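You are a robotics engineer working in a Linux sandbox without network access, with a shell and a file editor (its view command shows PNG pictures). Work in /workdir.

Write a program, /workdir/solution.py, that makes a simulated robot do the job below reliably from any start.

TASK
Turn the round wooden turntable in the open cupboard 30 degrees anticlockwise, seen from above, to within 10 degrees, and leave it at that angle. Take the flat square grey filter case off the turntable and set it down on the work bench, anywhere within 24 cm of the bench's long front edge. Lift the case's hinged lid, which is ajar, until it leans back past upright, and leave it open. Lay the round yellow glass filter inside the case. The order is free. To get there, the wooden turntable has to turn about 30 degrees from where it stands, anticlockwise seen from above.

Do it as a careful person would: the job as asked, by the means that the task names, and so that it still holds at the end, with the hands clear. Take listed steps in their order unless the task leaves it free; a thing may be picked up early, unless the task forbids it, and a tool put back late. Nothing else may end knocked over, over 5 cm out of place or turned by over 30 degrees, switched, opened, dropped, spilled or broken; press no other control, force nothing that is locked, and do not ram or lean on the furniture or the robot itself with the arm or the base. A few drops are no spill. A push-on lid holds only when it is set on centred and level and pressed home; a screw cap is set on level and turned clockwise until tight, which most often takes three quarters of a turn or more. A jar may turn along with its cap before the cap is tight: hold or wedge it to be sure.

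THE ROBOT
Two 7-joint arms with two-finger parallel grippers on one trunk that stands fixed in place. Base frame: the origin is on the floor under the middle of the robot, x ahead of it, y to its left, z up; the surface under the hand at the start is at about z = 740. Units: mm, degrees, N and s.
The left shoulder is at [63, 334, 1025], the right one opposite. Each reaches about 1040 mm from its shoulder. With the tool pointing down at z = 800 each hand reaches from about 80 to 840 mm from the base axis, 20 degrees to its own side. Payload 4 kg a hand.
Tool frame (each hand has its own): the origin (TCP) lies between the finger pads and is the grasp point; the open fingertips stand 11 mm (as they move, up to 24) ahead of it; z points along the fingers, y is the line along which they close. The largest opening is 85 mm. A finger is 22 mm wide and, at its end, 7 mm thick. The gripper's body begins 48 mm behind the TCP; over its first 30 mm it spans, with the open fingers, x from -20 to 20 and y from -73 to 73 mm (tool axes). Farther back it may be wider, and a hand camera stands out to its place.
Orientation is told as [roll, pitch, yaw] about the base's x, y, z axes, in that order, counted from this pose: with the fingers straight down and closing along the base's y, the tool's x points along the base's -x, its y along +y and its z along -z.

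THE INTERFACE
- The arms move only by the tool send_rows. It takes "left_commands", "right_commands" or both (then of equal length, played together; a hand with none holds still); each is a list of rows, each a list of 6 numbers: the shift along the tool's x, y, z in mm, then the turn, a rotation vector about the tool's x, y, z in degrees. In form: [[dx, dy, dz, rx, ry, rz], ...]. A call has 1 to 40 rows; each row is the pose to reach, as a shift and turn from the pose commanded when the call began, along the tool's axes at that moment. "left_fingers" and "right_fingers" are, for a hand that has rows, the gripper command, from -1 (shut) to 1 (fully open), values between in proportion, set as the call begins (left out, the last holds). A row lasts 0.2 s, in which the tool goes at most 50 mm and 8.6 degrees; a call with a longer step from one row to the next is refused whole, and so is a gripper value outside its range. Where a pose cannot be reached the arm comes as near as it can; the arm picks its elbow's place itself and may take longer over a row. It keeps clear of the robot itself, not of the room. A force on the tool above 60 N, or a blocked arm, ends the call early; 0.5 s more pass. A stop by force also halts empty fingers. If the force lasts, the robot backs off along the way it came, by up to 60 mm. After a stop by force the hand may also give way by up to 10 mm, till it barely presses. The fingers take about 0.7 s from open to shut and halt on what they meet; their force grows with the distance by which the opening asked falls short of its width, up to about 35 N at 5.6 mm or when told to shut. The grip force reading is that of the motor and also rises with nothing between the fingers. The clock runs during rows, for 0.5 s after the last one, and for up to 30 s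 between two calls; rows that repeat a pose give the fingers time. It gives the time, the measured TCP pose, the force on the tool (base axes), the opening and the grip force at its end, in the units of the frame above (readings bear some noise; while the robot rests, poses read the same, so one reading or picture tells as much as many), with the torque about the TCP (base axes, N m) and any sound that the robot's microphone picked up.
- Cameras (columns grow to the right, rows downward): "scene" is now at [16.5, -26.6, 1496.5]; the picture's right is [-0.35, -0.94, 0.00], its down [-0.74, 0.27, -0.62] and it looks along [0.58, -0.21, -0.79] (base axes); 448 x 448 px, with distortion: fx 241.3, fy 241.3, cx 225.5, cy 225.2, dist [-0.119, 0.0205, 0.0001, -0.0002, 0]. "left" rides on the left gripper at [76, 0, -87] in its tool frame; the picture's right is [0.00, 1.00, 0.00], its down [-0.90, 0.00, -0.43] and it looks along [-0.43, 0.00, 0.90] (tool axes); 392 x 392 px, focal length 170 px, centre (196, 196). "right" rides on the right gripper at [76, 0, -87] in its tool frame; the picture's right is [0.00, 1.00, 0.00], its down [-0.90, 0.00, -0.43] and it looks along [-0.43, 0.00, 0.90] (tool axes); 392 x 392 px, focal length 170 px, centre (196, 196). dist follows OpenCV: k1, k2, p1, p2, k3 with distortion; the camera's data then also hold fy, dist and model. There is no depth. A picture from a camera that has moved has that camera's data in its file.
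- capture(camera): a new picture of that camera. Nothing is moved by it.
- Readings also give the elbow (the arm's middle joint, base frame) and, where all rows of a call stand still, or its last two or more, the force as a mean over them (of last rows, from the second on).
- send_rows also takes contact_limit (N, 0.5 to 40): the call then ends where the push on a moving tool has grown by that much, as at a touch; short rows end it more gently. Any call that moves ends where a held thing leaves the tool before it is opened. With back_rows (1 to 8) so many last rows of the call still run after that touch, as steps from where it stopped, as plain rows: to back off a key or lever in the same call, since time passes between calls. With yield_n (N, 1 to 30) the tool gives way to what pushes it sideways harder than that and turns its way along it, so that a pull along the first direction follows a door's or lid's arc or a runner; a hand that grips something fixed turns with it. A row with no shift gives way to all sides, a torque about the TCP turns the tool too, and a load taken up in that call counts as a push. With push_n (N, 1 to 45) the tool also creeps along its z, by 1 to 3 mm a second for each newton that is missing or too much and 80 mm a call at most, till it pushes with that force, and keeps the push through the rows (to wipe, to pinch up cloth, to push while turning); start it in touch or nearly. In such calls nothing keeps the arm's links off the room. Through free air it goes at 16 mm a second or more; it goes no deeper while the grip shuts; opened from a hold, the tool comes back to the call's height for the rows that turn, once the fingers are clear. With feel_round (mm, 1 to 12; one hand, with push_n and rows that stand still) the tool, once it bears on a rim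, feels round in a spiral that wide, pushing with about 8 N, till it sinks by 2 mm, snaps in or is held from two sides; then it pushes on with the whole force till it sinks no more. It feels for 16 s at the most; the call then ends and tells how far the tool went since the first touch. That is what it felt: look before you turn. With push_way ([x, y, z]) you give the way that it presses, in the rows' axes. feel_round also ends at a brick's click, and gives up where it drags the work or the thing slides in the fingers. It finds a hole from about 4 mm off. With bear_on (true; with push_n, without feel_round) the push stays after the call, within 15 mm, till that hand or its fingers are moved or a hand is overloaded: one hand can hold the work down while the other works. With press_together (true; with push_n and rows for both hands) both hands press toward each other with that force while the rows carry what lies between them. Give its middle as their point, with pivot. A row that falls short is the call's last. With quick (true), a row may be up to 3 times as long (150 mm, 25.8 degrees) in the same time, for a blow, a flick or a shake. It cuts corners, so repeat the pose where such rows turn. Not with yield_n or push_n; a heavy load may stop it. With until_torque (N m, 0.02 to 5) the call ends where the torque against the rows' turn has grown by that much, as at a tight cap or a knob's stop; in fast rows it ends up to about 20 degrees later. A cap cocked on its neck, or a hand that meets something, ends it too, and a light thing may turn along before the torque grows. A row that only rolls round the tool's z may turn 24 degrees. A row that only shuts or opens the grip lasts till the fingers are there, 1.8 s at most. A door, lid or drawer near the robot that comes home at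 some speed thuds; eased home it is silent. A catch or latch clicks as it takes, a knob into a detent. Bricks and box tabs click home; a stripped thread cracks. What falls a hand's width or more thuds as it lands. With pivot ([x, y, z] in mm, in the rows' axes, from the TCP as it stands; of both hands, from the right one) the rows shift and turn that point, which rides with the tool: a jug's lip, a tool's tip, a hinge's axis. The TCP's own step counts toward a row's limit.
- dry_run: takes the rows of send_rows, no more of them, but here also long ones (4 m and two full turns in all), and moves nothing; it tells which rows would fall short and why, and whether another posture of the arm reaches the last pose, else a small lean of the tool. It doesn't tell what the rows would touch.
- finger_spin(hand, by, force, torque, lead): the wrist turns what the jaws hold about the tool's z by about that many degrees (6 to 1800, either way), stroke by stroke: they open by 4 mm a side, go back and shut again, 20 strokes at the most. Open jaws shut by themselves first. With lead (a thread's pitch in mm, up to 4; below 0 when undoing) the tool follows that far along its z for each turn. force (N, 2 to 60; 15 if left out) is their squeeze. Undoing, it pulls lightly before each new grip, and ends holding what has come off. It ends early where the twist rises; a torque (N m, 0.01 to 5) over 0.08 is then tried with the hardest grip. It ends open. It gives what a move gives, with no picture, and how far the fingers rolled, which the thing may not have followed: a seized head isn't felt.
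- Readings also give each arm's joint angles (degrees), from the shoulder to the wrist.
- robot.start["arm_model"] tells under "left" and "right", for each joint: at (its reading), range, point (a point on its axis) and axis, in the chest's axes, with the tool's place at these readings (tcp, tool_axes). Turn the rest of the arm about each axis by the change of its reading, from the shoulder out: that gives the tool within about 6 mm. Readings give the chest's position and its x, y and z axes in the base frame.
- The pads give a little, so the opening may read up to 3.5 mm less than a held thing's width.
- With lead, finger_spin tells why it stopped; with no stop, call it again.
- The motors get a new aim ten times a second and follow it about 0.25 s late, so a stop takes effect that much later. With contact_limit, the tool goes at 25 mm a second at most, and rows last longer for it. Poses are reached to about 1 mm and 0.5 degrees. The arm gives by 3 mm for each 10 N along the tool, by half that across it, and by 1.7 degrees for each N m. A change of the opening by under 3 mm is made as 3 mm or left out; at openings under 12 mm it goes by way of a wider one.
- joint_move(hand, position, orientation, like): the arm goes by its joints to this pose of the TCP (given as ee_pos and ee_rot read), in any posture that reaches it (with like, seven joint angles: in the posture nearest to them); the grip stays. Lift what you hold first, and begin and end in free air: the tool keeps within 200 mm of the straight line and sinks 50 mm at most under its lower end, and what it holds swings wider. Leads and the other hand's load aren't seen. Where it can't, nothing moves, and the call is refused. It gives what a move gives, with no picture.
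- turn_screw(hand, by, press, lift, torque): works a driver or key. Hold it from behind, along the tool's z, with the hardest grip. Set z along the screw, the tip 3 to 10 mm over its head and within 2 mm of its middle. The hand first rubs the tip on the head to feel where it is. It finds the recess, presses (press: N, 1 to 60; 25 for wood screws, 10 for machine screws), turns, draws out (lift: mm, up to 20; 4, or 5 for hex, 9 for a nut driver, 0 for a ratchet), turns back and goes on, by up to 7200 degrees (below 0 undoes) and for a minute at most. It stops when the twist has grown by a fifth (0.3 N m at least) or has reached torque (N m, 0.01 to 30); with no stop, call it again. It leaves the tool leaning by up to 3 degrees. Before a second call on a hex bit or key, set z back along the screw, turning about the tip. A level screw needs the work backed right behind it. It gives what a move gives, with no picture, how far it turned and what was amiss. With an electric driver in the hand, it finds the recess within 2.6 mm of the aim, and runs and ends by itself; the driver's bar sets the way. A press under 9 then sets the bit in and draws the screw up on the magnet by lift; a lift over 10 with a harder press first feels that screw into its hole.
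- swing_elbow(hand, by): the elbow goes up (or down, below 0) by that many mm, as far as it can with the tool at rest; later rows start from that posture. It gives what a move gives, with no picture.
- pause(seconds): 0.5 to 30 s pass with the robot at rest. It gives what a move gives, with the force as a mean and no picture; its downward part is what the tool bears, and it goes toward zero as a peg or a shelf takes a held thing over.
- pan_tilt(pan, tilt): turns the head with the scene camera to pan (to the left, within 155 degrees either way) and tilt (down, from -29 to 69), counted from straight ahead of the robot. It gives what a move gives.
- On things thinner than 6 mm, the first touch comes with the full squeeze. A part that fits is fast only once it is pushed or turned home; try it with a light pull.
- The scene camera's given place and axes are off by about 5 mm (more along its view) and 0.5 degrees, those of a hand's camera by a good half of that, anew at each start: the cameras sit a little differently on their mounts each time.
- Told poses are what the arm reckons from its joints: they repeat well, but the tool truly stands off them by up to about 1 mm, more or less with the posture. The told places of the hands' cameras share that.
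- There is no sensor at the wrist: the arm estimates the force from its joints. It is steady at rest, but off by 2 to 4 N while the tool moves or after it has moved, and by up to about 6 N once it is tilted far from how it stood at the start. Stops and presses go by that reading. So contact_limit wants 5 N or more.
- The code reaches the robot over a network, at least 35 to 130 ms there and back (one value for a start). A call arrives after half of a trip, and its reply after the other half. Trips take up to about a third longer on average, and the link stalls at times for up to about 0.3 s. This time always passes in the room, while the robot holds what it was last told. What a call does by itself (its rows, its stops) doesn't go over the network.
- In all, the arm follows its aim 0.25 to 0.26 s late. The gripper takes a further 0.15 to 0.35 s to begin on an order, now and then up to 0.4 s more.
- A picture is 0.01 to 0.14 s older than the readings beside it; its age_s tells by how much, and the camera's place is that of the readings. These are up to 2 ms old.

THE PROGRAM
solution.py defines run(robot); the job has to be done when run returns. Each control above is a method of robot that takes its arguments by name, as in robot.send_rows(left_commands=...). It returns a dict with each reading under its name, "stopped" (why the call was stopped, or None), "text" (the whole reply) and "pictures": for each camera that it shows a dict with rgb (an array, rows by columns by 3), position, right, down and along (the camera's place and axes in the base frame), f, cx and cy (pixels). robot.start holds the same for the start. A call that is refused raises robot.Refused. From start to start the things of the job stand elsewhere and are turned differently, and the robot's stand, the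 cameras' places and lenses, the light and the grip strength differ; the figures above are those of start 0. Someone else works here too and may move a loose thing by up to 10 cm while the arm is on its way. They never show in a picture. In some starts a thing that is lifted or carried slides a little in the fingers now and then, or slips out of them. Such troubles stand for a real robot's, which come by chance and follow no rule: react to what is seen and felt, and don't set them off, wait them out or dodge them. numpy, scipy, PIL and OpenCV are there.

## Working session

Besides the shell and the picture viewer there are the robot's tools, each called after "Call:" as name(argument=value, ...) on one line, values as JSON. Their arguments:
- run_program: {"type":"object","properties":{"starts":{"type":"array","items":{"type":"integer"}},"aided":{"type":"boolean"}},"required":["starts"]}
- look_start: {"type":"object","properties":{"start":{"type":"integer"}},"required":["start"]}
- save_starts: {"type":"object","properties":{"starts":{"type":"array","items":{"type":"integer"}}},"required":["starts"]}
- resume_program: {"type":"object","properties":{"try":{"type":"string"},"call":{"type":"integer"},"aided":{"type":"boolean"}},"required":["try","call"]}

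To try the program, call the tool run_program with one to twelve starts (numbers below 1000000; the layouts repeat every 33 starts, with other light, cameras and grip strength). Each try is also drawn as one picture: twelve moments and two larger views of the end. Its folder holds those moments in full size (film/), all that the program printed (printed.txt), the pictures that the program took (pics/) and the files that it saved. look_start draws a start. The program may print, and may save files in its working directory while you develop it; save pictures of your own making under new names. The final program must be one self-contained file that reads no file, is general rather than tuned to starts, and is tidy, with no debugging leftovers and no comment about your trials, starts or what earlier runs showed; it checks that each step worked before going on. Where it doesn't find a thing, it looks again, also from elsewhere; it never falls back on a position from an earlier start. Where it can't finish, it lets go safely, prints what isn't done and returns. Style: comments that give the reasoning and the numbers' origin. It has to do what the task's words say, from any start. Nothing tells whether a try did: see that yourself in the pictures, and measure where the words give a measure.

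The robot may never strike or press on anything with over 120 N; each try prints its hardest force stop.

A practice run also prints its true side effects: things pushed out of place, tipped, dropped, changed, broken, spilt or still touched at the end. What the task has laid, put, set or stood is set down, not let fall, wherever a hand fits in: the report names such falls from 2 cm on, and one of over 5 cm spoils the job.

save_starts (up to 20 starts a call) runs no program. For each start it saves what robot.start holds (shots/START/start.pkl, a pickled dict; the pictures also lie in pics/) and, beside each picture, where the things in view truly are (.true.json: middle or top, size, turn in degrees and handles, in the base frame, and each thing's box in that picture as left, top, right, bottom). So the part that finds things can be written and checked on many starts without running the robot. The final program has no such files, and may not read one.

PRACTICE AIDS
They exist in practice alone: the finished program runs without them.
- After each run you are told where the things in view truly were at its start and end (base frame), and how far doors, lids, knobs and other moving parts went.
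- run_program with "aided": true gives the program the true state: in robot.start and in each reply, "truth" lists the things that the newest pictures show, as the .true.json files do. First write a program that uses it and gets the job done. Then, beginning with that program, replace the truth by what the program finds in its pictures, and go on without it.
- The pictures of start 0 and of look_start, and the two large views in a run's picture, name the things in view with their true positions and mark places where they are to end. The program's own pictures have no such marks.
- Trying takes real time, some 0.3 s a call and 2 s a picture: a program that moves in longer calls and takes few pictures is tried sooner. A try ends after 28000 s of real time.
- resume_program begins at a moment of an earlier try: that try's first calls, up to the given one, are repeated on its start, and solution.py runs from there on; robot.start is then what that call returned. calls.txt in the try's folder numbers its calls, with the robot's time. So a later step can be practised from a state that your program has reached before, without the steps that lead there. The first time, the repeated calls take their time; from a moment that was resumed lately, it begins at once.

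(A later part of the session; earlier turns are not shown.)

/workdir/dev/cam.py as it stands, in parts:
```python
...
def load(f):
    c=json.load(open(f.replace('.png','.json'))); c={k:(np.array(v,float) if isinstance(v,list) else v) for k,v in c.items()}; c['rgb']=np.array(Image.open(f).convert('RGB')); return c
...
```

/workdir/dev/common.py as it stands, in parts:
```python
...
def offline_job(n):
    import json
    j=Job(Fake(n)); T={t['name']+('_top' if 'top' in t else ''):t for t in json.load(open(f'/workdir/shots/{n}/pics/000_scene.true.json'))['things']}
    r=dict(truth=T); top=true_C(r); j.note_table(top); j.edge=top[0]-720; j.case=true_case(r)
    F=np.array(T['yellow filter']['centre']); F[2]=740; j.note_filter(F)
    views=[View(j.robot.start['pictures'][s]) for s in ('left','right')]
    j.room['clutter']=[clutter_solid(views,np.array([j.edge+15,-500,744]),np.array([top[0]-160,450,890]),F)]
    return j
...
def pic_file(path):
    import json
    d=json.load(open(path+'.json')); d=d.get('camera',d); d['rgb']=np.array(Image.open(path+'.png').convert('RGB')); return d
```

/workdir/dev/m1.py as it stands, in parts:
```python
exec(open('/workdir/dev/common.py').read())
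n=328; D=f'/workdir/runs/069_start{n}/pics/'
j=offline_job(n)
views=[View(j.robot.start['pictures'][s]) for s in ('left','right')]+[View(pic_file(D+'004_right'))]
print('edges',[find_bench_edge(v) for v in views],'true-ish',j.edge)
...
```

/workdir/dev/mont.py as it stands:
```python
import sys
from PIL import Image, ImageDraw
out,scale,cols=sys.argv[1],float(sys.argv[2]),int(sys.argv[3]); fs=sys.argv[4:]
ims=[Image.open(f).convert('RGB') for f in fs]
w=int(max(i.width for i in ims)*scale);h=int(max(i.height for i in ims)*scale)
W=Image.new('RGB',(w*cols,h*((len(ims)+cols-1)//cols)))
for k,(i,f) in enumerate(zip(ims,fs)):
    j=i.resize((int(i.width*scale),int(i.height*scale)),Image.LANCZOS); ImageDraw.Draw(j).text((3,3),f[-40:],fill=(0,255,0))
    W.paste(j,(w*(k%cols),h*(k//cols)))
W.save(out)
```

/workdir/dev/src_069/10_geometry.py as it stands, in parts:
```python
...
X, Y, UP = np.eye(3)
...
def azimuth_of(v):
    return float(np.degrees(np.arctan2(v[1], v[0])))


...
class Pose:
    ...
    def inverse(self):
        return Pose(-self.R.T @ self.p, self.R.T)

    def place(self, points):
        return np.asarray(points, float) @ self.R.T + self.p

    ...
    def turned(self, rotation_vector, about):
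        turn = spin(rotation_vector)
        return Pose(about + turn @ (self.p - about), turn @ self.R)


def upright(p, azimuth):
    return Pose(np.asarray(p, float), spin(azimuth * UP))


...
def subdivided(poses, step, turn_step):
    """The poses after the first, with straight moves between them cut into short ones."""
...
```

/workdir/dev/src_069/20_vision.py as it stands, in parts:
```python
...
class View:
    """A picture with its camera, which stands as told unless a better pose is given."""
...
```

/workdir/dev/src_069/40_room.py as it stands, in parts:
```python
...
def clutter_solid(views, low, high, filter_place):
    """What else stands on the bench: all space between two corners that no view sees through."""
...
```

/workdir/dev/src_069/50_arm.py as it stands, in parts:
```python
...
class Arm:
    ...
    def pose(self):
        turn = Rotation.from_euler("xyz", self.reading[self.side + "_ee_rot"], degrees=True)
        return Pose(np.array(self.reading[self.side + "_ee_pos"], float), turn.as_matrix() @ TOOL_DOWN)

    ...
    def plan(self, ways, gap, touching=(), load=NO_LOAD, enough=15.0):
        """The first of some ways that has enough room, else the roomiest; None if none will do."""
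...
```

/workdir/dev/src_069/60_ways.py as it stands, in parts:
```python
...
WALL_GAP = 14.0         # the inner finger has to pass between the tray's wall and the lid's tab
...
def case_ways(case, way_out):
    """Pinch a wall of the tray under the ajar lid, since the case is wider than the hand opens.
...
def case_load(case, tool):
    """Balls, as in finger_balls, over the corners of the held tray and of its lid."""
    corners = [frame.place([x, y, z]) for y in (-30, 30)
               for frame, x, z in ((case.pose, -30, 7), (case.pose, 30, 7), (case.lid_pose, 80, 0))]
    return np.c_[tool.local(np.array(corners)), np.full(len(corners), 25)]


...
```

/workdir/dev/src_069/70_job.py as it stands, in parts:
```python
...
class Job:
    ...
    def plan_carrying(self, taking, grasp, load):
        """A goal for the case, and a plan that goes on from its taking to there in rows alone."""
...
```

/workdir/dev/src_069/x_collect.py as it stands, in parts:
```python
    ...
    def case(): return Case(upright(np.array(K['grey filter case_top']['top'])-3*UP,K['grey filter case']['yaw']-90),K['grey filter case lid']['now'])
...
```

View /workdir/v/a.png

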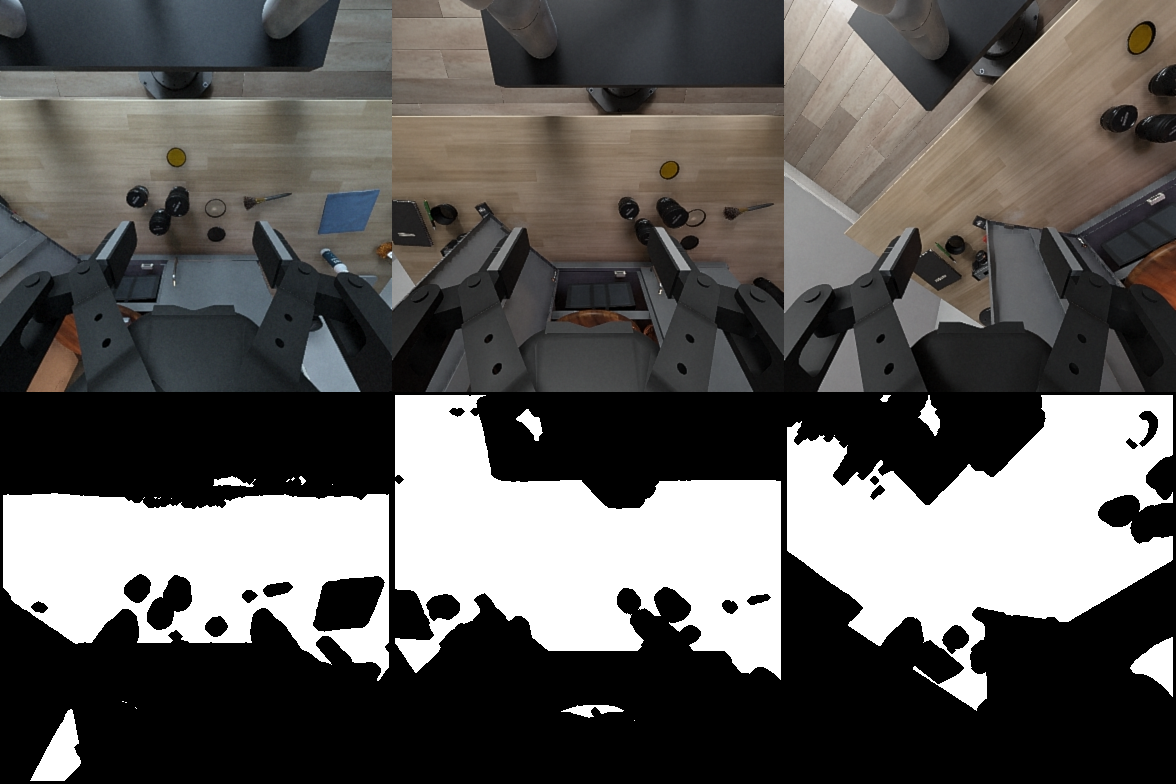

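```bash
cd /workdir && cat dev/src/50_arm.py
```

```text
# ---------------------------------------------------------------------------------------
# The arm
# ---------------------------------------------------------------------------------------

class Kinematics:
    """An arm's joints from robot.start["arm_model"]; works on many postures at once."""

    def __init__(self, start, side):
        model = start["arm_model"][side]
        chest = Pose(np.array(start["chest position"]), np.array(start["chest axes"]).T)
        self.zero = np.array(model["at"])
        self.low, self.high = np.array(model["range"]).T
        self.points = chest.place(model["point"])
        self.axes = unit(model["axis"]) @ chest.R.T
        self.tool = chest @ Pose(np.array(model["tcp"]), np.array(model["tool_axes"]).T)

    def forward(self, q):
        """TCP places, tool axes, joint places and joint axes for postures q."""
        R, shift = np.tile(np.eye(3), (len(q), 1, 1)), np.zeros((len(q), 3))
        joints, axes = [], []
        for point, axis, angle in zip(self.points, self.axes, (q - self.zero).T):
            joints.append(R @ point + shift)
            axes.append(R @ axis)
            R = R @ spin(angle[:, None] * axis)
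            shift = joints[-1] - R @ point
        return R @ self.tool.p + shift, R @ self.tool.R, np.stack(joints, 1), np.stack(axes, 1)

    def toward(self, q, pose, rounds):
        """Move postures to a pose with the least joint motion, as the arm does in rows.

        Also gives what is left of the miss (mm; 1 mrad counts as 1 mm) and the Jacobian's
        least singular value, which is small where the joints would have to whip round.
        """
        for _ in range(rounds):
            p, R, joints, axes = self.forward(q)
            miss = np.c_[(pose.p - p) / 1000, np.radians(spin_vector(pose.R @ R.transpose(0, 2, 1)))]
            Jt = np.concatenate([np.cross(axes, (p[:, None] - joints) / 1000), axes], axis=2)
            JJt = Jt.transpose(0, 2, 1) @ Jt
            step = np.degrees(Jt @ np.linalg.solve(JJt + 1e-5 * np.eye(6), miss[..., None]))[..., 0]
            step /= np.maximum(1, np.abs(step).max(axis=1, keepdims=True) / 25)
            q = np.clip(q + step, self.low, self.high)
        return q, 1000 * norm(miss), np.sqrt(np.abs(np.linalg.eigvalsh(JJt)[:, 0]))


def finger_balls(gap):
    """Balls (x, y, z, radius in the tool's frame) that cover the two fingers."""
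    return np.array([[0, side * (gap / 2 + out), tip_lead(gap) - back, radius]
                     for side in (-1, 1) for out, back, radius in ((3, 11, 13), (10, 42, 17))])


# The rest of the hand: knuckles, palm, motor box, camera, the wrist's sensor bar, its joint, its tube.
HAND_BALLS = np.array([[0, 46, -62, 25], [0, -46, -62, 25], [0, 0, -85, 38], [-38, 0, -101, 24],
                       [79, 0, -100, 24], [55, 22, -152, 27], [55, -22, -152, 27], [0, 0, -310, 62]]
                      + [[0, 0, z, 47] for z in (-140, -185, -230, -275)], float)
# Balls along upper arm and forearm; the large one takes in the corners of the elbow's housing.
LINK_RADII = np.array([52, 52, 72, 52, 52, 52, 52], float)
NO_LOAD = np.zeros((0, 4))
# A posture high over the bench with the wrist nearly straight, so that the forearm twists freely.
RAISED = np.array([0, 8, 0, 130, 0, 15, 0], float)


@dataclass
class Plan:
    """A way for the tool, the posture and opening to begin it with, and the room to spare."""
    way: list
    posture: np.ndarray
    gap: float
    spare: float


class Arm:
    """One arm: readings, plans that keep clear of the room, and moves."""

    def __init__(self, robot, side, room):
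        self.robot, self.side, self.room = robot, side, room
        self.kinematics = Kinematics(robot.start, side)
        self.reading = robot.start
        self.random = np.random.default_rng(0)

    @property
    def pose(self):
        turn = Rotation.from_euler("xyz", self.reading[self.side + "_ee_rot"], degrees=True)
        return Pose(np.array(self.reading[self.side + "_ee_pos"], float), turn.as_matrix() @ TOOL_DOWN)

    @property
    def posture(self):
        return np.array(self.reading[self.side + "_joint angles"], float)

    @property
    def gap(self):
        return self.reading[self.side + "_finger_gap"]

    def solids(self):
        """This arm as an obstacle for the other one."""
        p, _, joints, _ = self.kinematics.forward(self.posture[None])
        chain = [*joints[0, [0, 1, 3, 5]], p[0]]
        return [rod(a, b, 90) for a, b in zip(chain, chain[1:])]

    # ----- planning

    def hand_clearance(self, p, R, gap, touching, load):
        """Least distance of hand and load from the room; fingers and load may be at `touching`."""
        def distance(balls, names):
            centres = balls[:, :3] @ R.transpose(0, 2, 1) + p[:, None]
            return (self.room.distance(centres, names) - balls[:, 3]).min(axis=1)

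        return np.minimum(distance(HAND_BALLS, self.room),
                          distance(np.r_[finger_balls(gap), load], set(self.room) - set(touching)))

    def clearance(self, q, gap, touching=(), load=NO_LOAD):
        """The same for the whole arm in some postures."""
        p, R, joints, _ = self.kinematics.forward(q)
        shoulder, elbow, wrist = joints[:, 1], joints[:, 3], joints[:, 5]
        links = np.stack([shoulder + s * (elbow - shoulder) for s in (0.6, 0.8, 1.0)]
                         + [elbow + s * (wrist - elbow) for s in (0.2, 0.4, 0.6, 0.8)], axis=1)
        return np.minimum((self.room.distance(links) - LINK_RADII).min(axis=1),
                          self.hand_clearance(p, R, gap, touching, load))

    def forecast(self, q, way, gap, touching, load):
        """Those of some postures from which rows can follow a way, with their room and comfort."""
        kin, first = self.kinematics, q
        spare, comfort = np.full(len(q), 1e3), np.zeros(len(q))
        poses = [way[0]] + subdivided(way, 25, 8)
        for pose in poses:
            if not len(q):
                break
            q, miss, agility = kin.toward(q, pose, 3)
            # The real joints stray a few degrees from this forecast, hence the 6 degrees.
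            to_stop = np.minimum(q - kin.low, kin.high - q).min(axis=1) - 6
            freedom = np.minimum(2 * to_stop, 600 * (agility - 0.04))
            spare = np.min([spare, self.clearance(q, gap, touching, load), freedom], axis=0)
            # With the wrist straight, small turns of the tool swing the whole arm.
            comfort += np.minimum(np.minimum(freedom, 1.5 * np.abs(q[:, 5])), 60) / len(poses)
            keep = (miss < 3) & (spare > 0)
            q, first, spare, comfort = q[keep], first[keep], spare[keep], comfort[keep]
        return first, spare, comfort

    def can_follow(self, way, touching, load):
        """Whether rows can follow a way from the present posture."""
        return len(self.forecast(self.posture[None], [self.pose, *way], self.gap, touching, load)[0]) > 0

    def try_way(self, way, gap, touching, load):
        """The plan with the best posture for a way; None if there is none."""
        kin, places, axes = self.kinematics, np.array([pose.p for pose in way]), np.array([pose.R for pose in way])
        if self.hand_clearance(places, axes, gap, touching, load).min() <= 0:
            return None
        q = np.r_[self.posture + self.random.normal(0, 25, (60, 7)) * np.linspace(0, 1, 60)[:, None],
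                  self.random.uniform(0.8 * kin.low, 0.8 * kin.high, (180, 7))]
        q = kin.toward(q, way[0], 25)[0]
        # The shoulder bent the other way gives the same shapes of the arm, after a long swing.
        q, spare, comfort = self.forecast(q[q[:, 1] > 0], way, gap, touching, load)
        if not len(q):
            return None
        # Room counts most; then a high elbow and a short trip from the present posture.
        elbow = kin.forward(q)[2][:, 3, 2]
        best = np.argmax(np.minimum(spare, 30) + 0.3 * comfort + 0.03 * elbow - 0.06 * norm(q - self.posture))
        return Plan(way, q[best], gap, float(spare[best]))

    def plan(self, ways, gap, touching=(), load=NO_LOAD, enough=15.0):
        """The first of some ways that has enough room, else the roomiest; None if none will do."""
        best = None
        for way in ways:
            plan = self.try_way(way, gap, touching, load)
            if plan and (best is None or plan.spare > best.spare):
                best = plan
                if best.spare >= enough:
                    break
        return best

    def route(self, here, goal, straight):
        """Postures that lead from one posture to another through free air, by a detour if need be."""
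        kin, ends = self.kinematics, np.array([here, goal])
        (end_places, end_axes, _, _), end_room = kin.forward(ends), self.clearance(ends, self.gap)
        share = np.linspace(0, 1, 16)[:, None]
        for spread in straight * [0, 6] + [12, 20, 20, 30, 30, 30, 45, 45, 45, 45, 70, 70]:
            count = 120 if spread else 1
            vias = here + np.sort(self.random.random((count, 2, 1)), axis=1) * (goal - here)
            vias += self.random.normal(0, spread, (count, 1, 7)) + self.random.normal(0, spread / 2, vias.shape)
            stops = np.concatenate([np.tile(here, (count, 1, 1)), np.clip(vias, kin.low + 6, kin.high - 6),
                                    np.tile(goal, (count, 1, 1))], axis=1)
            q = (stops[:, :-1, None] + share * np.diff(stops, axis=1)[:, :, None]).reshape(-1, 7)
            p, R, _, _ = kin.forward(q)
            # 30 mm of room is wanted, less only near an end that has less itself.
            wanted = np.minimum((end_room - 4 + 0.15 * norm(p[:, None] - end_places)).min(axis=1), 30)
            # joint_move may refuse a leg that tips the fingers upward.
            downward = R[:, 2, 2] < max(end_axes[0, 2, 2], 0) + 0.08
            free = (downward & (self.clearance(q, self.gap) >= wanted)).reshape(count, -1).all(axis=1)
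            if free.any():
                # The shortest for the tool, which also should tip as little as it can.
                track = np.c_[p, 300 * R[:, 2]].reshape(count, -1, 6)
                length = np.where(free, norm(np.diff(track, axis=1)).sum(axis=1), np.inf)
                return list(stops[length.argmin(), 1:]) if spread else [goal]
        if here is RAISED or goal is RAISED:
            raise NoRoom
        return self.route(here, RAISED, straight) + self.route(RAISED, goal, straight)

    # ----- moving

    def travel(self, plan):
        """Go through free air to the beginning of a plan, with the plan's opening."""
        if plan is None:
            raise NoRoom
        if abs(self.gap - plan.gap) > 1.5:
            self.grip(plan.gap)
        for straight in (True, False, False, False):    # after a leg that failed, go another way
            stops, postures = self.route(self.posture, plan.posture, straight), []
            for a, b in zip([self.posture] + stops, stops):
                # Legs of 50 degrees keep the real way close to the one that was checked.
                postures += list(np.linspace(a, b, int(np.abs(b - a).max() / 50) + 2)[1:])
            places, axes, _, _ = self.kinematics.forward(np.array(postures))
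            if all(map(self.joint_move, [*map(Pose, places[:-1], axes), plan.way[0]], postures)):
                return
        raise NoRoom

    def joint_move(self, pose, like):
        """One leg by the joints; False if it is refused or ends in quite another posture."""
        turn = pose.R @ TOOL_DOWN
        yaw = azimuth_of(turn[:, 0])
        rest = spin(-yaw * UP) @ turn   # taken apart by hand, so that a level tool is no special case
        angles = [*np.degrees([np.arctan2(-rest[1, 2], rest[1, 1]), np.arctan2(-rest[2, 0], rest[0, 0])]), yaw]
        try:
            self.reading = self.robot.joint_move(hand=self.side, position=pose.p.tolist(),
                                                 orientation=[float(a) for a in angles], like=like.tolist())
        except self.robot.Refused:
            return False
        if self.reading["stopped"]:
            raise Trouble(self.reading["stopped"])
        return np.abs(self.posture - like).max() < 25

    def feel(self, way, step=25.0, turn_step=6.0, gap=None, **options):
        """Follow a way in rows; gives the reason if the arm stopped on it, else None."""
        poses = subdivided([self.pose, *way], step, turn_step)
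        if gap is not None:
            options[self.side + "_fingers"] = float(min(2 * gap / FULL_GAP - 1, 1))
        for first in range(0, len(poses), 40):
            steps = [self.pose.inverse() @ pose for pose in poses[first:first + 40]]
            options[self.side + "_commands"] = [np.r_[s.p, spin_vector(s.R)].tolist() for s in steps]
            self.reading = self.robot.send_rows(**options)
            if self.reading["stopped"]:
                return self.reading["stopped"]
        return None

    def follow(self, way, **options):
        """Follow a way to its end, or raise Trouble."""
        stopped = self.feel(way, **options)
        if stopped or norm(self.pose.p - way[-1].p) > 8:
            raise Trouble(stopped or "the arm fell short of its aim")

    def grip(self, gap):
        self.feel([self.pose], gap=gap)

    def holds(self, width):
        """Whether the shut fingers have a thing of this width between them; the pads give 3.5 mm."""
        return max(width - 4, 1) < self.gap < width + 4

    def expect_grip(self, width, what):
        if not self.holds(width):
            raise Trouble(f"the opening reads {self.gap} mm, which is not {what}")

    def lower(self, pose):
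        """Let a load down to a pose by feel; gives how far above it the load came to rest."""
        for _ in range(3):      # the first touch may be that of a drooping edge
            self.feel([pose.shifted(-5 * UP)], step=4, contact_limit=5)
            if self.pose.p[2] - pose.p[2] < 3 or self.gap < 1:
                break
        return self.pose.p[2] - pose.p[2]

    def withdraw(self, gap, distance, ceiling=np.inf):
        """Let go and back out along the fingers, which is how they came in."""
        self.grip(gap)
        self.feel([self.pose.backed(distance * k / 5, ceiling) for k in range(1, 6)])
```

```bash
cd /workdir && sed -n 1,175p dev/src/60_ways.py; cat runs/069_start328/pics/032_right.json | head -c 1500; cat dev/mkresume.py
```

```text
# ---------------------------------------------------------------------------------------
# Ways for the tool, the most natural first
# ---------------------------------------------------------------------------------------

APPROACH = 75.0         # fingers come in and go out along their length from this far back
CASE_NEAR = 45.0        # from here the fingertips have 15 mm to go to the tray
RIM_GAP = 45.0          # 12 mm of play above and below the turntable
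WALL_GAP = 14.0         # the inner finger has to pass between the tray's wall and the lid's tab
LID_GAP = 24.0          # the lower finger has to pass between the lid and the tray
TAB_GAP = 38.0          # 7 mm of play on either side of the tab
FORK_PLAY = 15.0        # on either side of a standing case, whose place is seen to about 8 mm
ROLL_OVER = TRAY_HALF + HINGE[2] - HINGE[0]     # how far the case gets in rolling over its hinge side
TRAY_GAP = 70.0         # frees the filter and, set corner to corner, stays off the tray's walls
FILTER_GRIP = tip_lead(2 * FILTER_RADIUS) + 2   # TCP height for fingertips 2 mm over the bench
FILTER_LOAD = np.array([[x, 0, FILTER_GRIP - 16, 20] for x in (-20, 20)])   # as in finger_balls
CARRY_HEIGHTS = (30.0, 70.0, 170.0)     # just over the tray's wall, over low things, over everything
# Shifts over the bench, by about one and two filter widths, that may bring a thing out of a corner.
SLIDES = np.concatenate([length * heading(np.arange(0, 360, 15)) for length in (60, 120)])


def rim_ways(top, angle):
    """Pinch the rim where it overhangs the shelf, with a level hand, and go round with it.

    The stroke is centred near azimuth 180, the rim's frontmost point, and the hand points
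    about straight into the cupboard half way through it.
    """
    for middle, skew, roll in itertools.product((190, 200, 180, 210, 170, 220, 160), (0, 15), (-90, 90)):
        rim = top + (TABLE_RADIUS - 2) * heading(middle - angle / 2) - TABLE_THICK / 2 * UP
        pinch = pointing(rim, skew - angle / 2, 0, roll)
        swing = arc(pinch, UP, top, angle)
        yield [pinch.backed(APPROACH), pinch, *swing, swing[-1].backed(APPROACH)]


def case_ways(case, way_out):
    """Pinch a wall of the tray under the ajar lid, since the case is wider than the hand opens.

    The fingers slope in over a corner: just steeply enough for the wrist to stay off the
    bench, 4 mm clear of the crossing wall, until their tips are 1.5 mm over the tray's floor.
    """
    dip, over = 29.0, 4.0
    depth = (TRAY_HIGH + over * np.cos(np.radians(dip)) - WALL - 1.5) / np.sin(np.radians(dip))
    for azimuth, wall in ((180, Y), (180, -Y), (90, X), (-90, X)):
        corner = wall * (TRAY_HALF - WALL / 2) - heading(azimuth) * (TRAY_HALF - WALL) + TRAY_HIGH * UP
        pinch = case.pose @ pointing(corner, azimuth, dip)
        pinch = pinch.shifted(pinch.R @ [PAD_HALF + over, 0, depth - tip_lead(0)])
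        near, lifted = pinch.backed(CASE_NEAR), pinch.shifted(15 * UP)
        before = near.backed(45, ceiling=near.p[2])     # level, or the camera meets the cupboard's top
        yield [before.shifted(way_out / 2), before, near, pinch, lifted, lifted.shifted(way_out)]


def case_load(case, tool):
    """Balls, as in finger_balls, over the corners of the held tray and of its lid."""
    corners = [frame.place([x, y, z]) for y in (-30, 30)
               for frame, x, z in ((case.pose, -30, 7), (case.pose, 30, 7), (case.lid_pose, 80, 0))]
    return np.c_[tool.local(np.array(corners)), np.full(len(corners), 25)]


def carry_ways(start, goal, grasp):
    """Carry the case level, and low as early as there is room: a slip is then a short fall.

    Where the hand has to swing past straight ahead, it does so early, before the elbow folds up.
    """
    turn, down = spin_vector(goal.R @ start.R.T), goal @ grasp
    for high, share, aside, early in itertools.product(CARRY_HEIGHTS, (0.05, 0.35), (0, -90), (0, 0.5)):
        place = np.r_[(start.p + share * (goal.p - start.p) + aside * Y)[:2], BENCH_Z + high]
        vias = [Pose(place, spin(part * turn) @ start.R) for part in (share, share + early)]
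        track = subdivided([start, *vias, goal.shifted(high * UP), goal.shifted(25 * UP)], 75, 24)
        yield [*(pose @ grasp for pose in track), down, down.backed(APPROACH)]


def tab_ways(case, dips=(90, 65)):
    """Pinch the lid's tab by its sides from above, which can be done whichever way the case faces.

    Each way leads from a look at the whole case, with the fingers higher than a lens is tall,
    down in front of the tab and to the pinch.
    """
    lid = case.lid_pose
    # An upturned case has its tab flat on the bench, where only upright fingers get at it.
    for dip, turn in [(90, 0)] if case.upturned else itertools.product(dips, (180, 0)):
        hand = pointing(lid.place(LID_LONG * X), case.facing + turn, dip)
        # The square at the pads' end lies over the tab and just reaches the lid's edge.
        out = lid.R[:, 0] * (PAD_HALF * np.abs(lid.R[:, 0] @ hand.R).sum() - 1)
        pinch = hand.shifted(out).backed(tip_lead(TAB_WIDE) - (WALL - 1 if case.upturned else PAD_HALF))
        front = pinch.shifted(10 * lid.R[:, 0])
        lookout = Pose(np.r_[case.pose.p[:2], pinch.p[2]], pinch.R).backed(115).shifted(-40 * pinch.R[:, 0])
        yield [lookout, front.backed(45), front, pinch]


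def drag_tracks(case, goal):
    """Tracks on which the case is dragged to a goal, or to where it rolls over onto it."""
    start, end = case.pose, goal.pose
    if case.upturned:
        end = UPTURNED.put(goal.pose.place(-ROLL_OVER * X), goal.facing + 180).pose
    turn = spin_vector(end.R @ start.R.T)
    slides = sorted(SLIDES, key=lambda slide: norm(slide) + norm(start.p + slide - end.p))
    return [[start, start.turned(share * turn, start.p).shifted(slide), end]
            for slide, share in itertools.product(slides, (0.5, 0, 1))]


def drag_way(case, track, approach):
    """Drag the case by its tab, with the lid eased off its catch: pressed down by 3 mm it would latch."""
    angle = 0 if case.upturned else max(LID_EASED - case.lid, 0)
    easing = arc(approach[-1], -case.lid_pose.R[:, 1], case.lid_pose.p, angle)
    grasp = case.pose.inverse() @ easing[-1]
    drag = [pose @ grasp for pose in subdivided(track, 30, 12)]
    return approach + easing + drag + righting_way(Case(track[-1], case.lid + angle), drag[-1])


def righting_way(case, pinch):
    """With the tab held, raise a lid that is down, or stand an upturned case on its hinge side."""
    angle = case.lid - 90 if case.upturned else max(LID_AJAR + 5 - case.lid, 0)
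    swing = arc(pinch, -case.lid_pose.R[:, 1], case.lid_pose.p, angle)
    return [*swing, swing[-1].backed(APPROACH)]


def rolled(pose, case, angle):
    """Poses on the way as the case rolls about its lower back edge, forward if the angle is above 0."""
    return arc(pose, case.pose.R[:, 1], case.pose.place(-TRAY_HALF * X), angle)


def rolling_ways(case):
    """Take the case by its tab while it stands on its hinge side, and let it down to lie as given."""
    for _, *way in tab_ways(case, (45, 65)):
        standing = [rolled(pose, case, -90)[-1] for pose in way]
        yield [*standing, *rolled(standing[-1], case, 90), *righting_way(case, way[-1])]


def fork_gap(case):
    """The opening that straddles a standing case: 35 mm from its hinge, or at its tab if that is on top."""
    from_hinge = LID_LONG if case.pose.R[2, 0] > 0.5 else 35
    return min(HINGE[2] + from_hinge * np.sin(np.radians(case.lid)) + 2 * FORK_PLAY, FULL_GAP)


def leaning_ways(case, gap):
    """Straddle the top of a case that stands on edge, and lean it over onto its underside.

    A squeeze would shut the lid, so the fingers stay open: one tips the case and the other lets
    it down, to 7 mm over the bench in a swing of 70 degrees. Where the hand cannot lean so far,
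    it goes the rest of the way level, which at this radius is about 1 mm for each degree.
    """
    out, foot = unit(case.pose.R[:, 2] * [1, 1, 0]), np.r_[case.pose.place(-25 * X)[:2], BENCH_Z]
    between_tips = foot + (gap / 2 - FORK_PLAY) * out + (2 * TRAY_HALF - 25) * UP
    swings = [(100, 70), (90, 45), (90, 20), *((dip, 0) for dip in (90, 100, 70, 120))]
    for (dip, angle), roll in itertools.product(swings, (90, -90)):
        fork = pointing(between_tips, azimuth_of(out), dip, roll).backed(tip_lead(gap))
        swing = arc(fork, np.cross(out, UP), foot, angle)
        end = swing[-1].shifted((angle - 70) * out)
        yield [fork.shifted(APPROACH * UP), fork, *swing, end, end.backed(APPROACH)]


def push_ways(start, end, radius, high):
    """Push a thing by its middle, with the fingertips at a height and the hand leaning where there is room.

    The fingers come down well behind it if they can; the shortest run-up leaves them 10 mm.
    """
    along = unit((end - start) * [1, 1, 0])
    azimuths = sorted(range(-180, 180, 45), key=abs)
    for run_up, dip, azimuth, roll in itertools.product((45, 33, 21), (75, 62, 48), azimuths, (180, 0)):
        first, last = (pointing([x, y, BENCH_Z + high], azimuth, dip, roll).backed(tip_lead(0))
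                       for x, y, _ in (start - (radius + run_up) * along, end - (radius + PAD_HALF) * along))
        yield [first.backed(APPROACH), first, last, last.backed(APPROACH)]


def lid_ways(case):
    """Pinch the lid's free edge beside the tab and swing it about the hinge."""
    lid = case.lid_pose
    for skew, side, roll in itertools.product((0, 25, 45), (1, -1), (-90, 90)):
        pinch = lid @ pointing([LID_LONG - 12, 31 * side, 0], 180 + skew * side, 0, roll * side).backed(12)
        swing = arc(pinch, -lid.R[:, 1], lid.p, LID_GOAL - case.lid)
        yield [pinch.backed(APPROACH), pinch, *swing[::2], swing[-1].backed(APPROACH)]


def tray_ways(case):
    """Bring the filter in low over a front corner of the tray.

{"position": [671.8, -171.5, 1182.3], "right": [-0.0005, -1.0, 0.0047], "down": [-0.8253, -0.0023, -0.5646], "along": [0.5646, -0.0042, -0.8253], "f": 170.5, "cx": 196.0, "cy": 196.0, "age_s": 0.043}"""mkresume.py RUN LAYOUT x y [extra.py]: solution.py that goes on from the end of a QUICK injection run."""
import sys,subprocess,base64,zlib; sys.path.insert(0,'dev')
from common import *
run,n=sys.argv[1],int(sys.argv[2]); R=list(records(run)); j=offline_job(n)
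st=j.robot.start; st={k:v for k,v in st.items() if k!='truth'}; st['pictures']={k:st['pictures'][k] for k in ('left','right')}
for p in st['pictures'].values(): p['rgb']=cv2.imencode('.jpg',np.asarray(p['rgb'],np.uint8),[1,92])[1].tobytes()
import re; g=float(re.search(r'grain_direction (\S+)',open(f'runs/{run}/log.txt').read())[1])
blob=base64.b64encode(zlib.compress(pickle.dumps(dict(st=st,mount=[m.tolist() for m in R[-1]['mount']],top=j.top.tolist(),F=j.filter.tolist(),g=g,at=list(map(float,sys.argv[3:5]))))))
subprocess.run('dev/build.sh dbg',shell=True)
open('solution.py','a').write(f'''
import pickle,zlib,base64
_B=pickle.loads(zlib.decompress(base64.b64decode({blob!r})))
for _p in _B['st']['pictures'].values(): _p['rgb']=cv2.imdecode(np.frombuffer(_p['rgb'],np.uint8),1)
_K=Kinematics.__init__
Kinematics.__init__=lambda s,start,side:_K(s,start if 'arm_model' in start else _B['st'],side)
def _survey(j):
    print('arm_model' in j.robot.start)
    j.mount=Pose(*map(np.array,_B['mount'])); top=np.array(_B['top']); j.note_table(top); j.edge=top[0]-720; j.note_filter(np.array(_B['F']))
    j.room['idle arm']=j.idle_arm.solids(); j.first_grain,j.turned=_B['g'],30
    j.room['clutter']=[clutter_solid([View(p) for p in _B['st']['pictures'].values()],np.array([j.edge+15,-500,744]),np.array([top[0]-160,450,890]),j.filter)]
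    j.note_case(Case(upright([*_B['at'],740],165),25)); j.fallen=True
Job.survey=_survey
'''+(open(sys.argv[5]).read() if len(sys.argv)>5 else ''))
```

```bash
cd /workdir && cat > dev/m2.py <<'EOF'
exec(open('/workdir/dev/common.py').read())
n=328; D=f'/workdir/runs/069_start{n}/pics/'
def job328():
    j=offline_job(n); j.edge=238.
    views=[View(j.robot.start['pictures'][s]) for s in ('left','right')]+[View(pic_file(D+'004_right'))]
    j.room['clutter']=[clutter_solid(views,np.array([j.edge+15,-650,744]),np.array([j.top[0]-160,450,890]),j.filter)]
    return j
j=job328()
print('top',j.top,'case',j.case.pose.p,j.case.facing,j.case.lid)
c0=j.case
for ang in (0,20,25,28,30,32,35,40):
    j.case=replace(c0,pose=c0.pose.turned(ang*UP,j.top))
    way_out=(j.top[0]-250-j.case.pose.p[0])*X
    print('angle',ang,j.case.pose.p.round(),round(j.case.facing))
    for k,w in enumerate(case_ways(j.case,way_out)):
        p=j.arm.plan([w],WALL_GAP,['turntable','bench'])
        if not p: continue
        grasp=j.case.pose.inverse()@p.way[3]; load=case_load(j.case,p.way[3]); t=time.time()
        pl=j.arm.plan([w],WALL_GAP,['turntable','bench'],load)
        try: g,pc=j.plan_carrying(p.way,grasp,load); res=(g.pose.p.round(),round(g.facing),round(pc.spare))
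        except Trouble as e: res=e
        print('   way',k,'az',round(azimuth_of(w[3].R[:,2])),'spare',round(p.spare),'with load',pl and round(pl.spare),res,round(time.time()-t))
EOF
python dev/m2.py
```

```text
top [ 960. -190.  983.] case [ 897. -121.  983.] -175.0 24.6
angle 0 [ 897. -121.  983.] -175
   way 0 az 5 spare 22 with load 15 (array([ 405., -260.,  740.]), 90, 15) 1
   way 1 az 5 spare 5 with load 5 (array([ 394., -260.,  740.]), 105, 5) 3
angle 20 [ 877. -147.  983.] -155
   way 0 az 25 spare 22 with load 15 (array([ 405., -260.,  740.]), 90, 11) 1
   way 1 az 25 spare 30 with load 15 (array([ 394., -260.,  740.]), 105, 15) 2
angle 25 [ 874. -154.  983.] -150
   way 0 az 30 spare 14 with load 14 (array([ 405., -260.,  740.]), 90, 14) 2
   way 1 az 30 spare 31 with load 15 (array([ 394., -260.,  740.]), 105, 15) 2
angle 28 [ 872. -159.  983.] -147
   way 0 az 33 spare 4 with load 4 (array([ 405., -260.,  740.]), 90, 4) 5
   way 1 az 33 spare 31 with load 15 (array([ 394., -260.,  740.]), 105, 14) 2
angle 30 [ 871. -162.  983.] -145
   way 1 az 35 spare 31 with load 15 (array([ 394., -260.,  740.]), 105, 13) 2
angle 32 [ 870. -165.  983.] -143
   way 1 az 37 spare 31 with load 15 (array([ 394., -260.,  740.]), 105, 11) 2
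   way 2 az -53 spare 12 with load 12 (array([ 388., -260.,  740.]), -150, 12) 1
angle 35 [ 869. -170.  983.] -140
   way 1 az 40 spare 31 with load 15 (array([ 394., -260.,  740.]), 105, 15) 2
   way 2 az -50 spare 27 with load 15 (array([ 388., -290.,  740.]), -150, 15) 2
angle 40 [ 867. -178.  983.] -135
   way 1 az 45 spare 14 with load 14 (array([ 394., -260.,  740.]), 105, 14) 3
   way 2 az -45 spare 32 with load 15 (array([ 388., -260.,  740.]), -150, 15) 1
```

```bash
cd /workdir && cat > dev/m3.py <<'EOF'
exec(open('/workdir/dev/m2.py').read().split("j=job328()")[0])
j=job328()
c0=replace(j.case,pose=upright([883,-229,983.],-144))
j.turned=30
for ang in (0,-15,-30,-45,15,30):
    j.case=replace(c0,pose=c0.pose.turned(ang*UP,j.top))
    way_out=(j.top[0]-250-j.case.pose.p[0])*X
    print('angle',ang,j.case.pose.p.round(),round(j.case.facing))
    for k,w in enumerate(case_ways(j.case,way_out)):
        p=j.arm.plan([w],WALL_GAP,['turntable','bench'])
        if not p: continue
        grasp=j.case.pose.inverse()@p.way[3]; load=case_load(j.case,p.way[3]); t=time.time()
        pl=j.arm.plan([w],WALL_GAP,['turntable','bench'],load)
        try: g,pc=j.plan_carrying(p.way,grasp,load); res=(g.pose.p.round(),round(g.facing),round(pc.spare))
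        except Trouble as e: res=e
        print('   way',k,'az',round(azimuth_of(w[3].R[:,2])),'spare',round(p.spare),'with load',pl and round(pl.spare),res,round(time.time()-t))
        if not pl:
            for pose in subdivided(w[3:],20,10):
                P=pose.place(load[:,:3]); d=np.array([s(P)-25 for s in j.room['cupboard']]); print('      ',(pose@grasp.inverse()).p.round(),d.min().round(),np.unravel_index(d.argmin(),d.shape))
EOF
python dev/m3.py; python dev/mont.py v/a.png 1.5 3 runs/069_start328/pics/013_right.png runs/069_start328/pics/031_right.png runs/069_start328/pics/050_right.png
```

```text
angle 0 [ 883. -229.  983.] -144
   way 1 az 36 spare 23 with load None there is no free place for the case 9
       [ 883. -229.  998.] 30.0 (np.int64(4), np.int64(0))
       [ 864. -229.  998.] 30.0 (np.int64(4), np.int64(0))
       [ 845. -229.  998.] 30.0 (np.int64(4), np.int64(3))
       [ 825. -229.  998.] 30.0 (np.int64(4), np.int64(3))
       [ 806. -229.  998.] 33.0 (np.int64(4), np.int64(3))
       [ 787. -229.  998.] 41.0 (np.int64(4), np.int64(3))
       [ 768. -229.  998.] 53.0 (np.int64(4), np.int64(3))
       [ 748. -229.  998.] 68.0 (np.int64(4), np.int64(3))
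       [ 729. -229.  998.] 84.0 (np.int64(4), np.int64(3))
       [ 710. -229.  998.] 95.0 (np.int64(1), np.int64(3))
   way 2 az -54 spare 24 with load 15 (array([ 388., -290.,  740.]), -150, 15) 3
angle -15 [ 876. -208.  983.] -159
   way 1 az 21 spare 31 with load 15 (array([ 394., -260.,  740.]), 105, 15) 3
angle -30 [ 874. -185.  983.] -174
   way 0 az 6 spare 25 with load 15 (array([ 405., -260.,  740.]), 90, 15) 1
   way 1 az 6 spare 28 with load 15 (array([ 394., -260.,  740.]), 105, 13) 1
angle -45 [ 878. -163.  983.] 171
   way 0 az -9 spare 27 with load 15 (array([ 405., -260.,  740.]), 90, 15) 1
   way 1 az -9 spare 22 with load 15 (array([ 394., -260.,  740.]), 105, 14) 1
angle 15 [ 896. -248.  983.] -129
   way 2 az -39 spare 23 with load 15 (array([ 388., -260.,  740.]), -150, 13) 1
angle 30 [ 913. -262.  983.] -114
   way 2 az -24 spare 11 with load 8 (array([ 388., -260.,  740.]), -150, 8) 6
```

View /workdir/v/a.png

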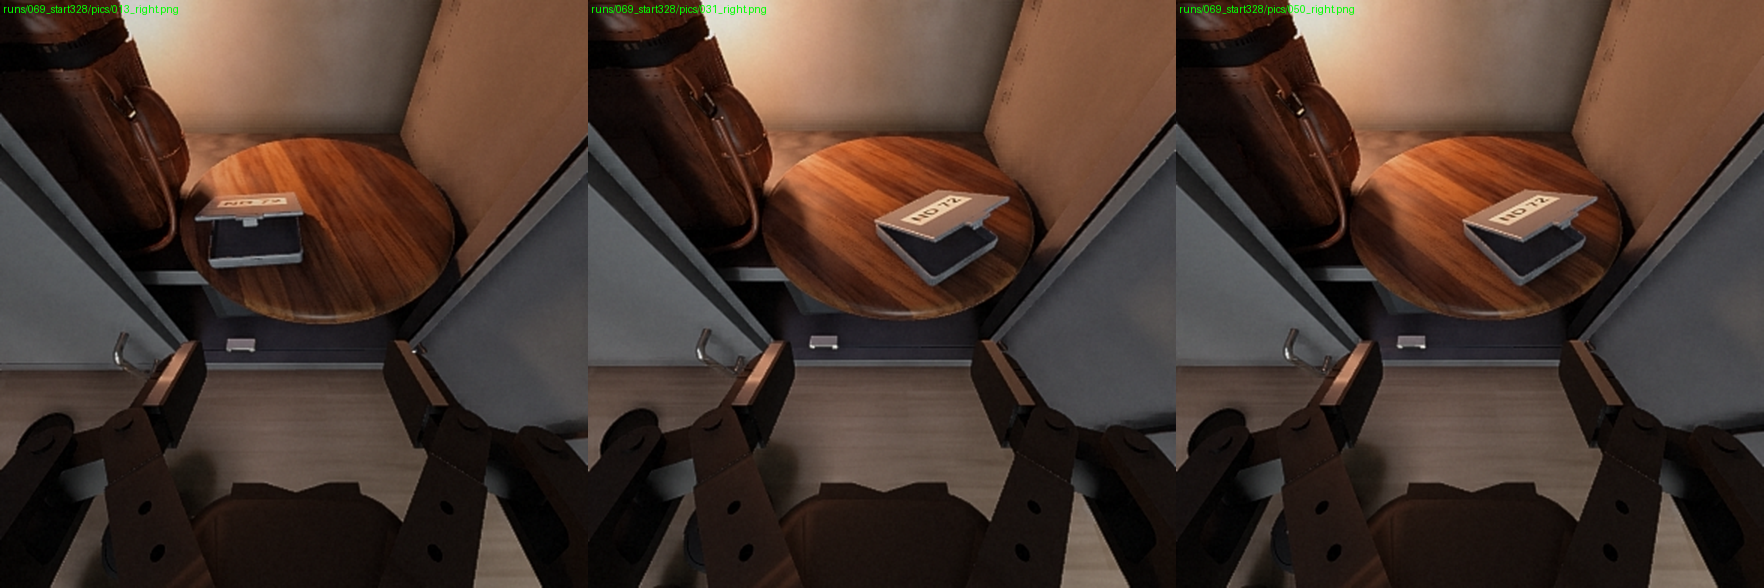

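```bash
cd /workdir && cat > dev/m4.py <<'EOF'
exec(open('/workdir/dev/m2.py').read().split("j=job328()")[0])
j=job328()
j.case=replace(j.case,pose=upright([883,-229,983.],-144)); j.turned=30
way_out=(j.top[0]-250-j.case.pose.p[0])*X
w=list(case_ways(j.case,way_out))[1]; load=case_load(j.case,w[3])
for name,pose in zip('start before near pinch lifted out'.split(),w):
    P=pose.place(load[:,:3]); d=np.array([s(P)-25 for s in j.room['cupboard']]); print(name,pose.p.round(),d.min().round(),np.unravel_index(d.argmin(),d.shape))
print([bool(j.arm.plan([w],WALL_GAP,['turntable','bench'])) for _ in range(6)])
print([bool(j.arm.plan([w[3:]],WALL_GAP,['turntable','bench'],load)) for _ in range(6)])
EOF
python dev/m4.py
```

```text
start [ 678. -259. 1031.] 45.0 (np.int64(1), np.int64(3))
before [ 765. -259. 1031.] -6.0 (np.int64(1), np.int64(4))
near [ 796. -236. 1031.] 16.0 (np.int64(1), np.int64(4))
pinch [ 828. -213. 1009.] 15.0 (np.int64(4), np.int64(0))
lifted [ 828. -213. 1024.] 30.0 (np.int64(4), np.int64(0))
out [ 655. -213. 1024.] 95.0 (np.int64(1), np.int64(3))
[True, True, True, True, True, True]
[True, True, True, True, True, True]
```

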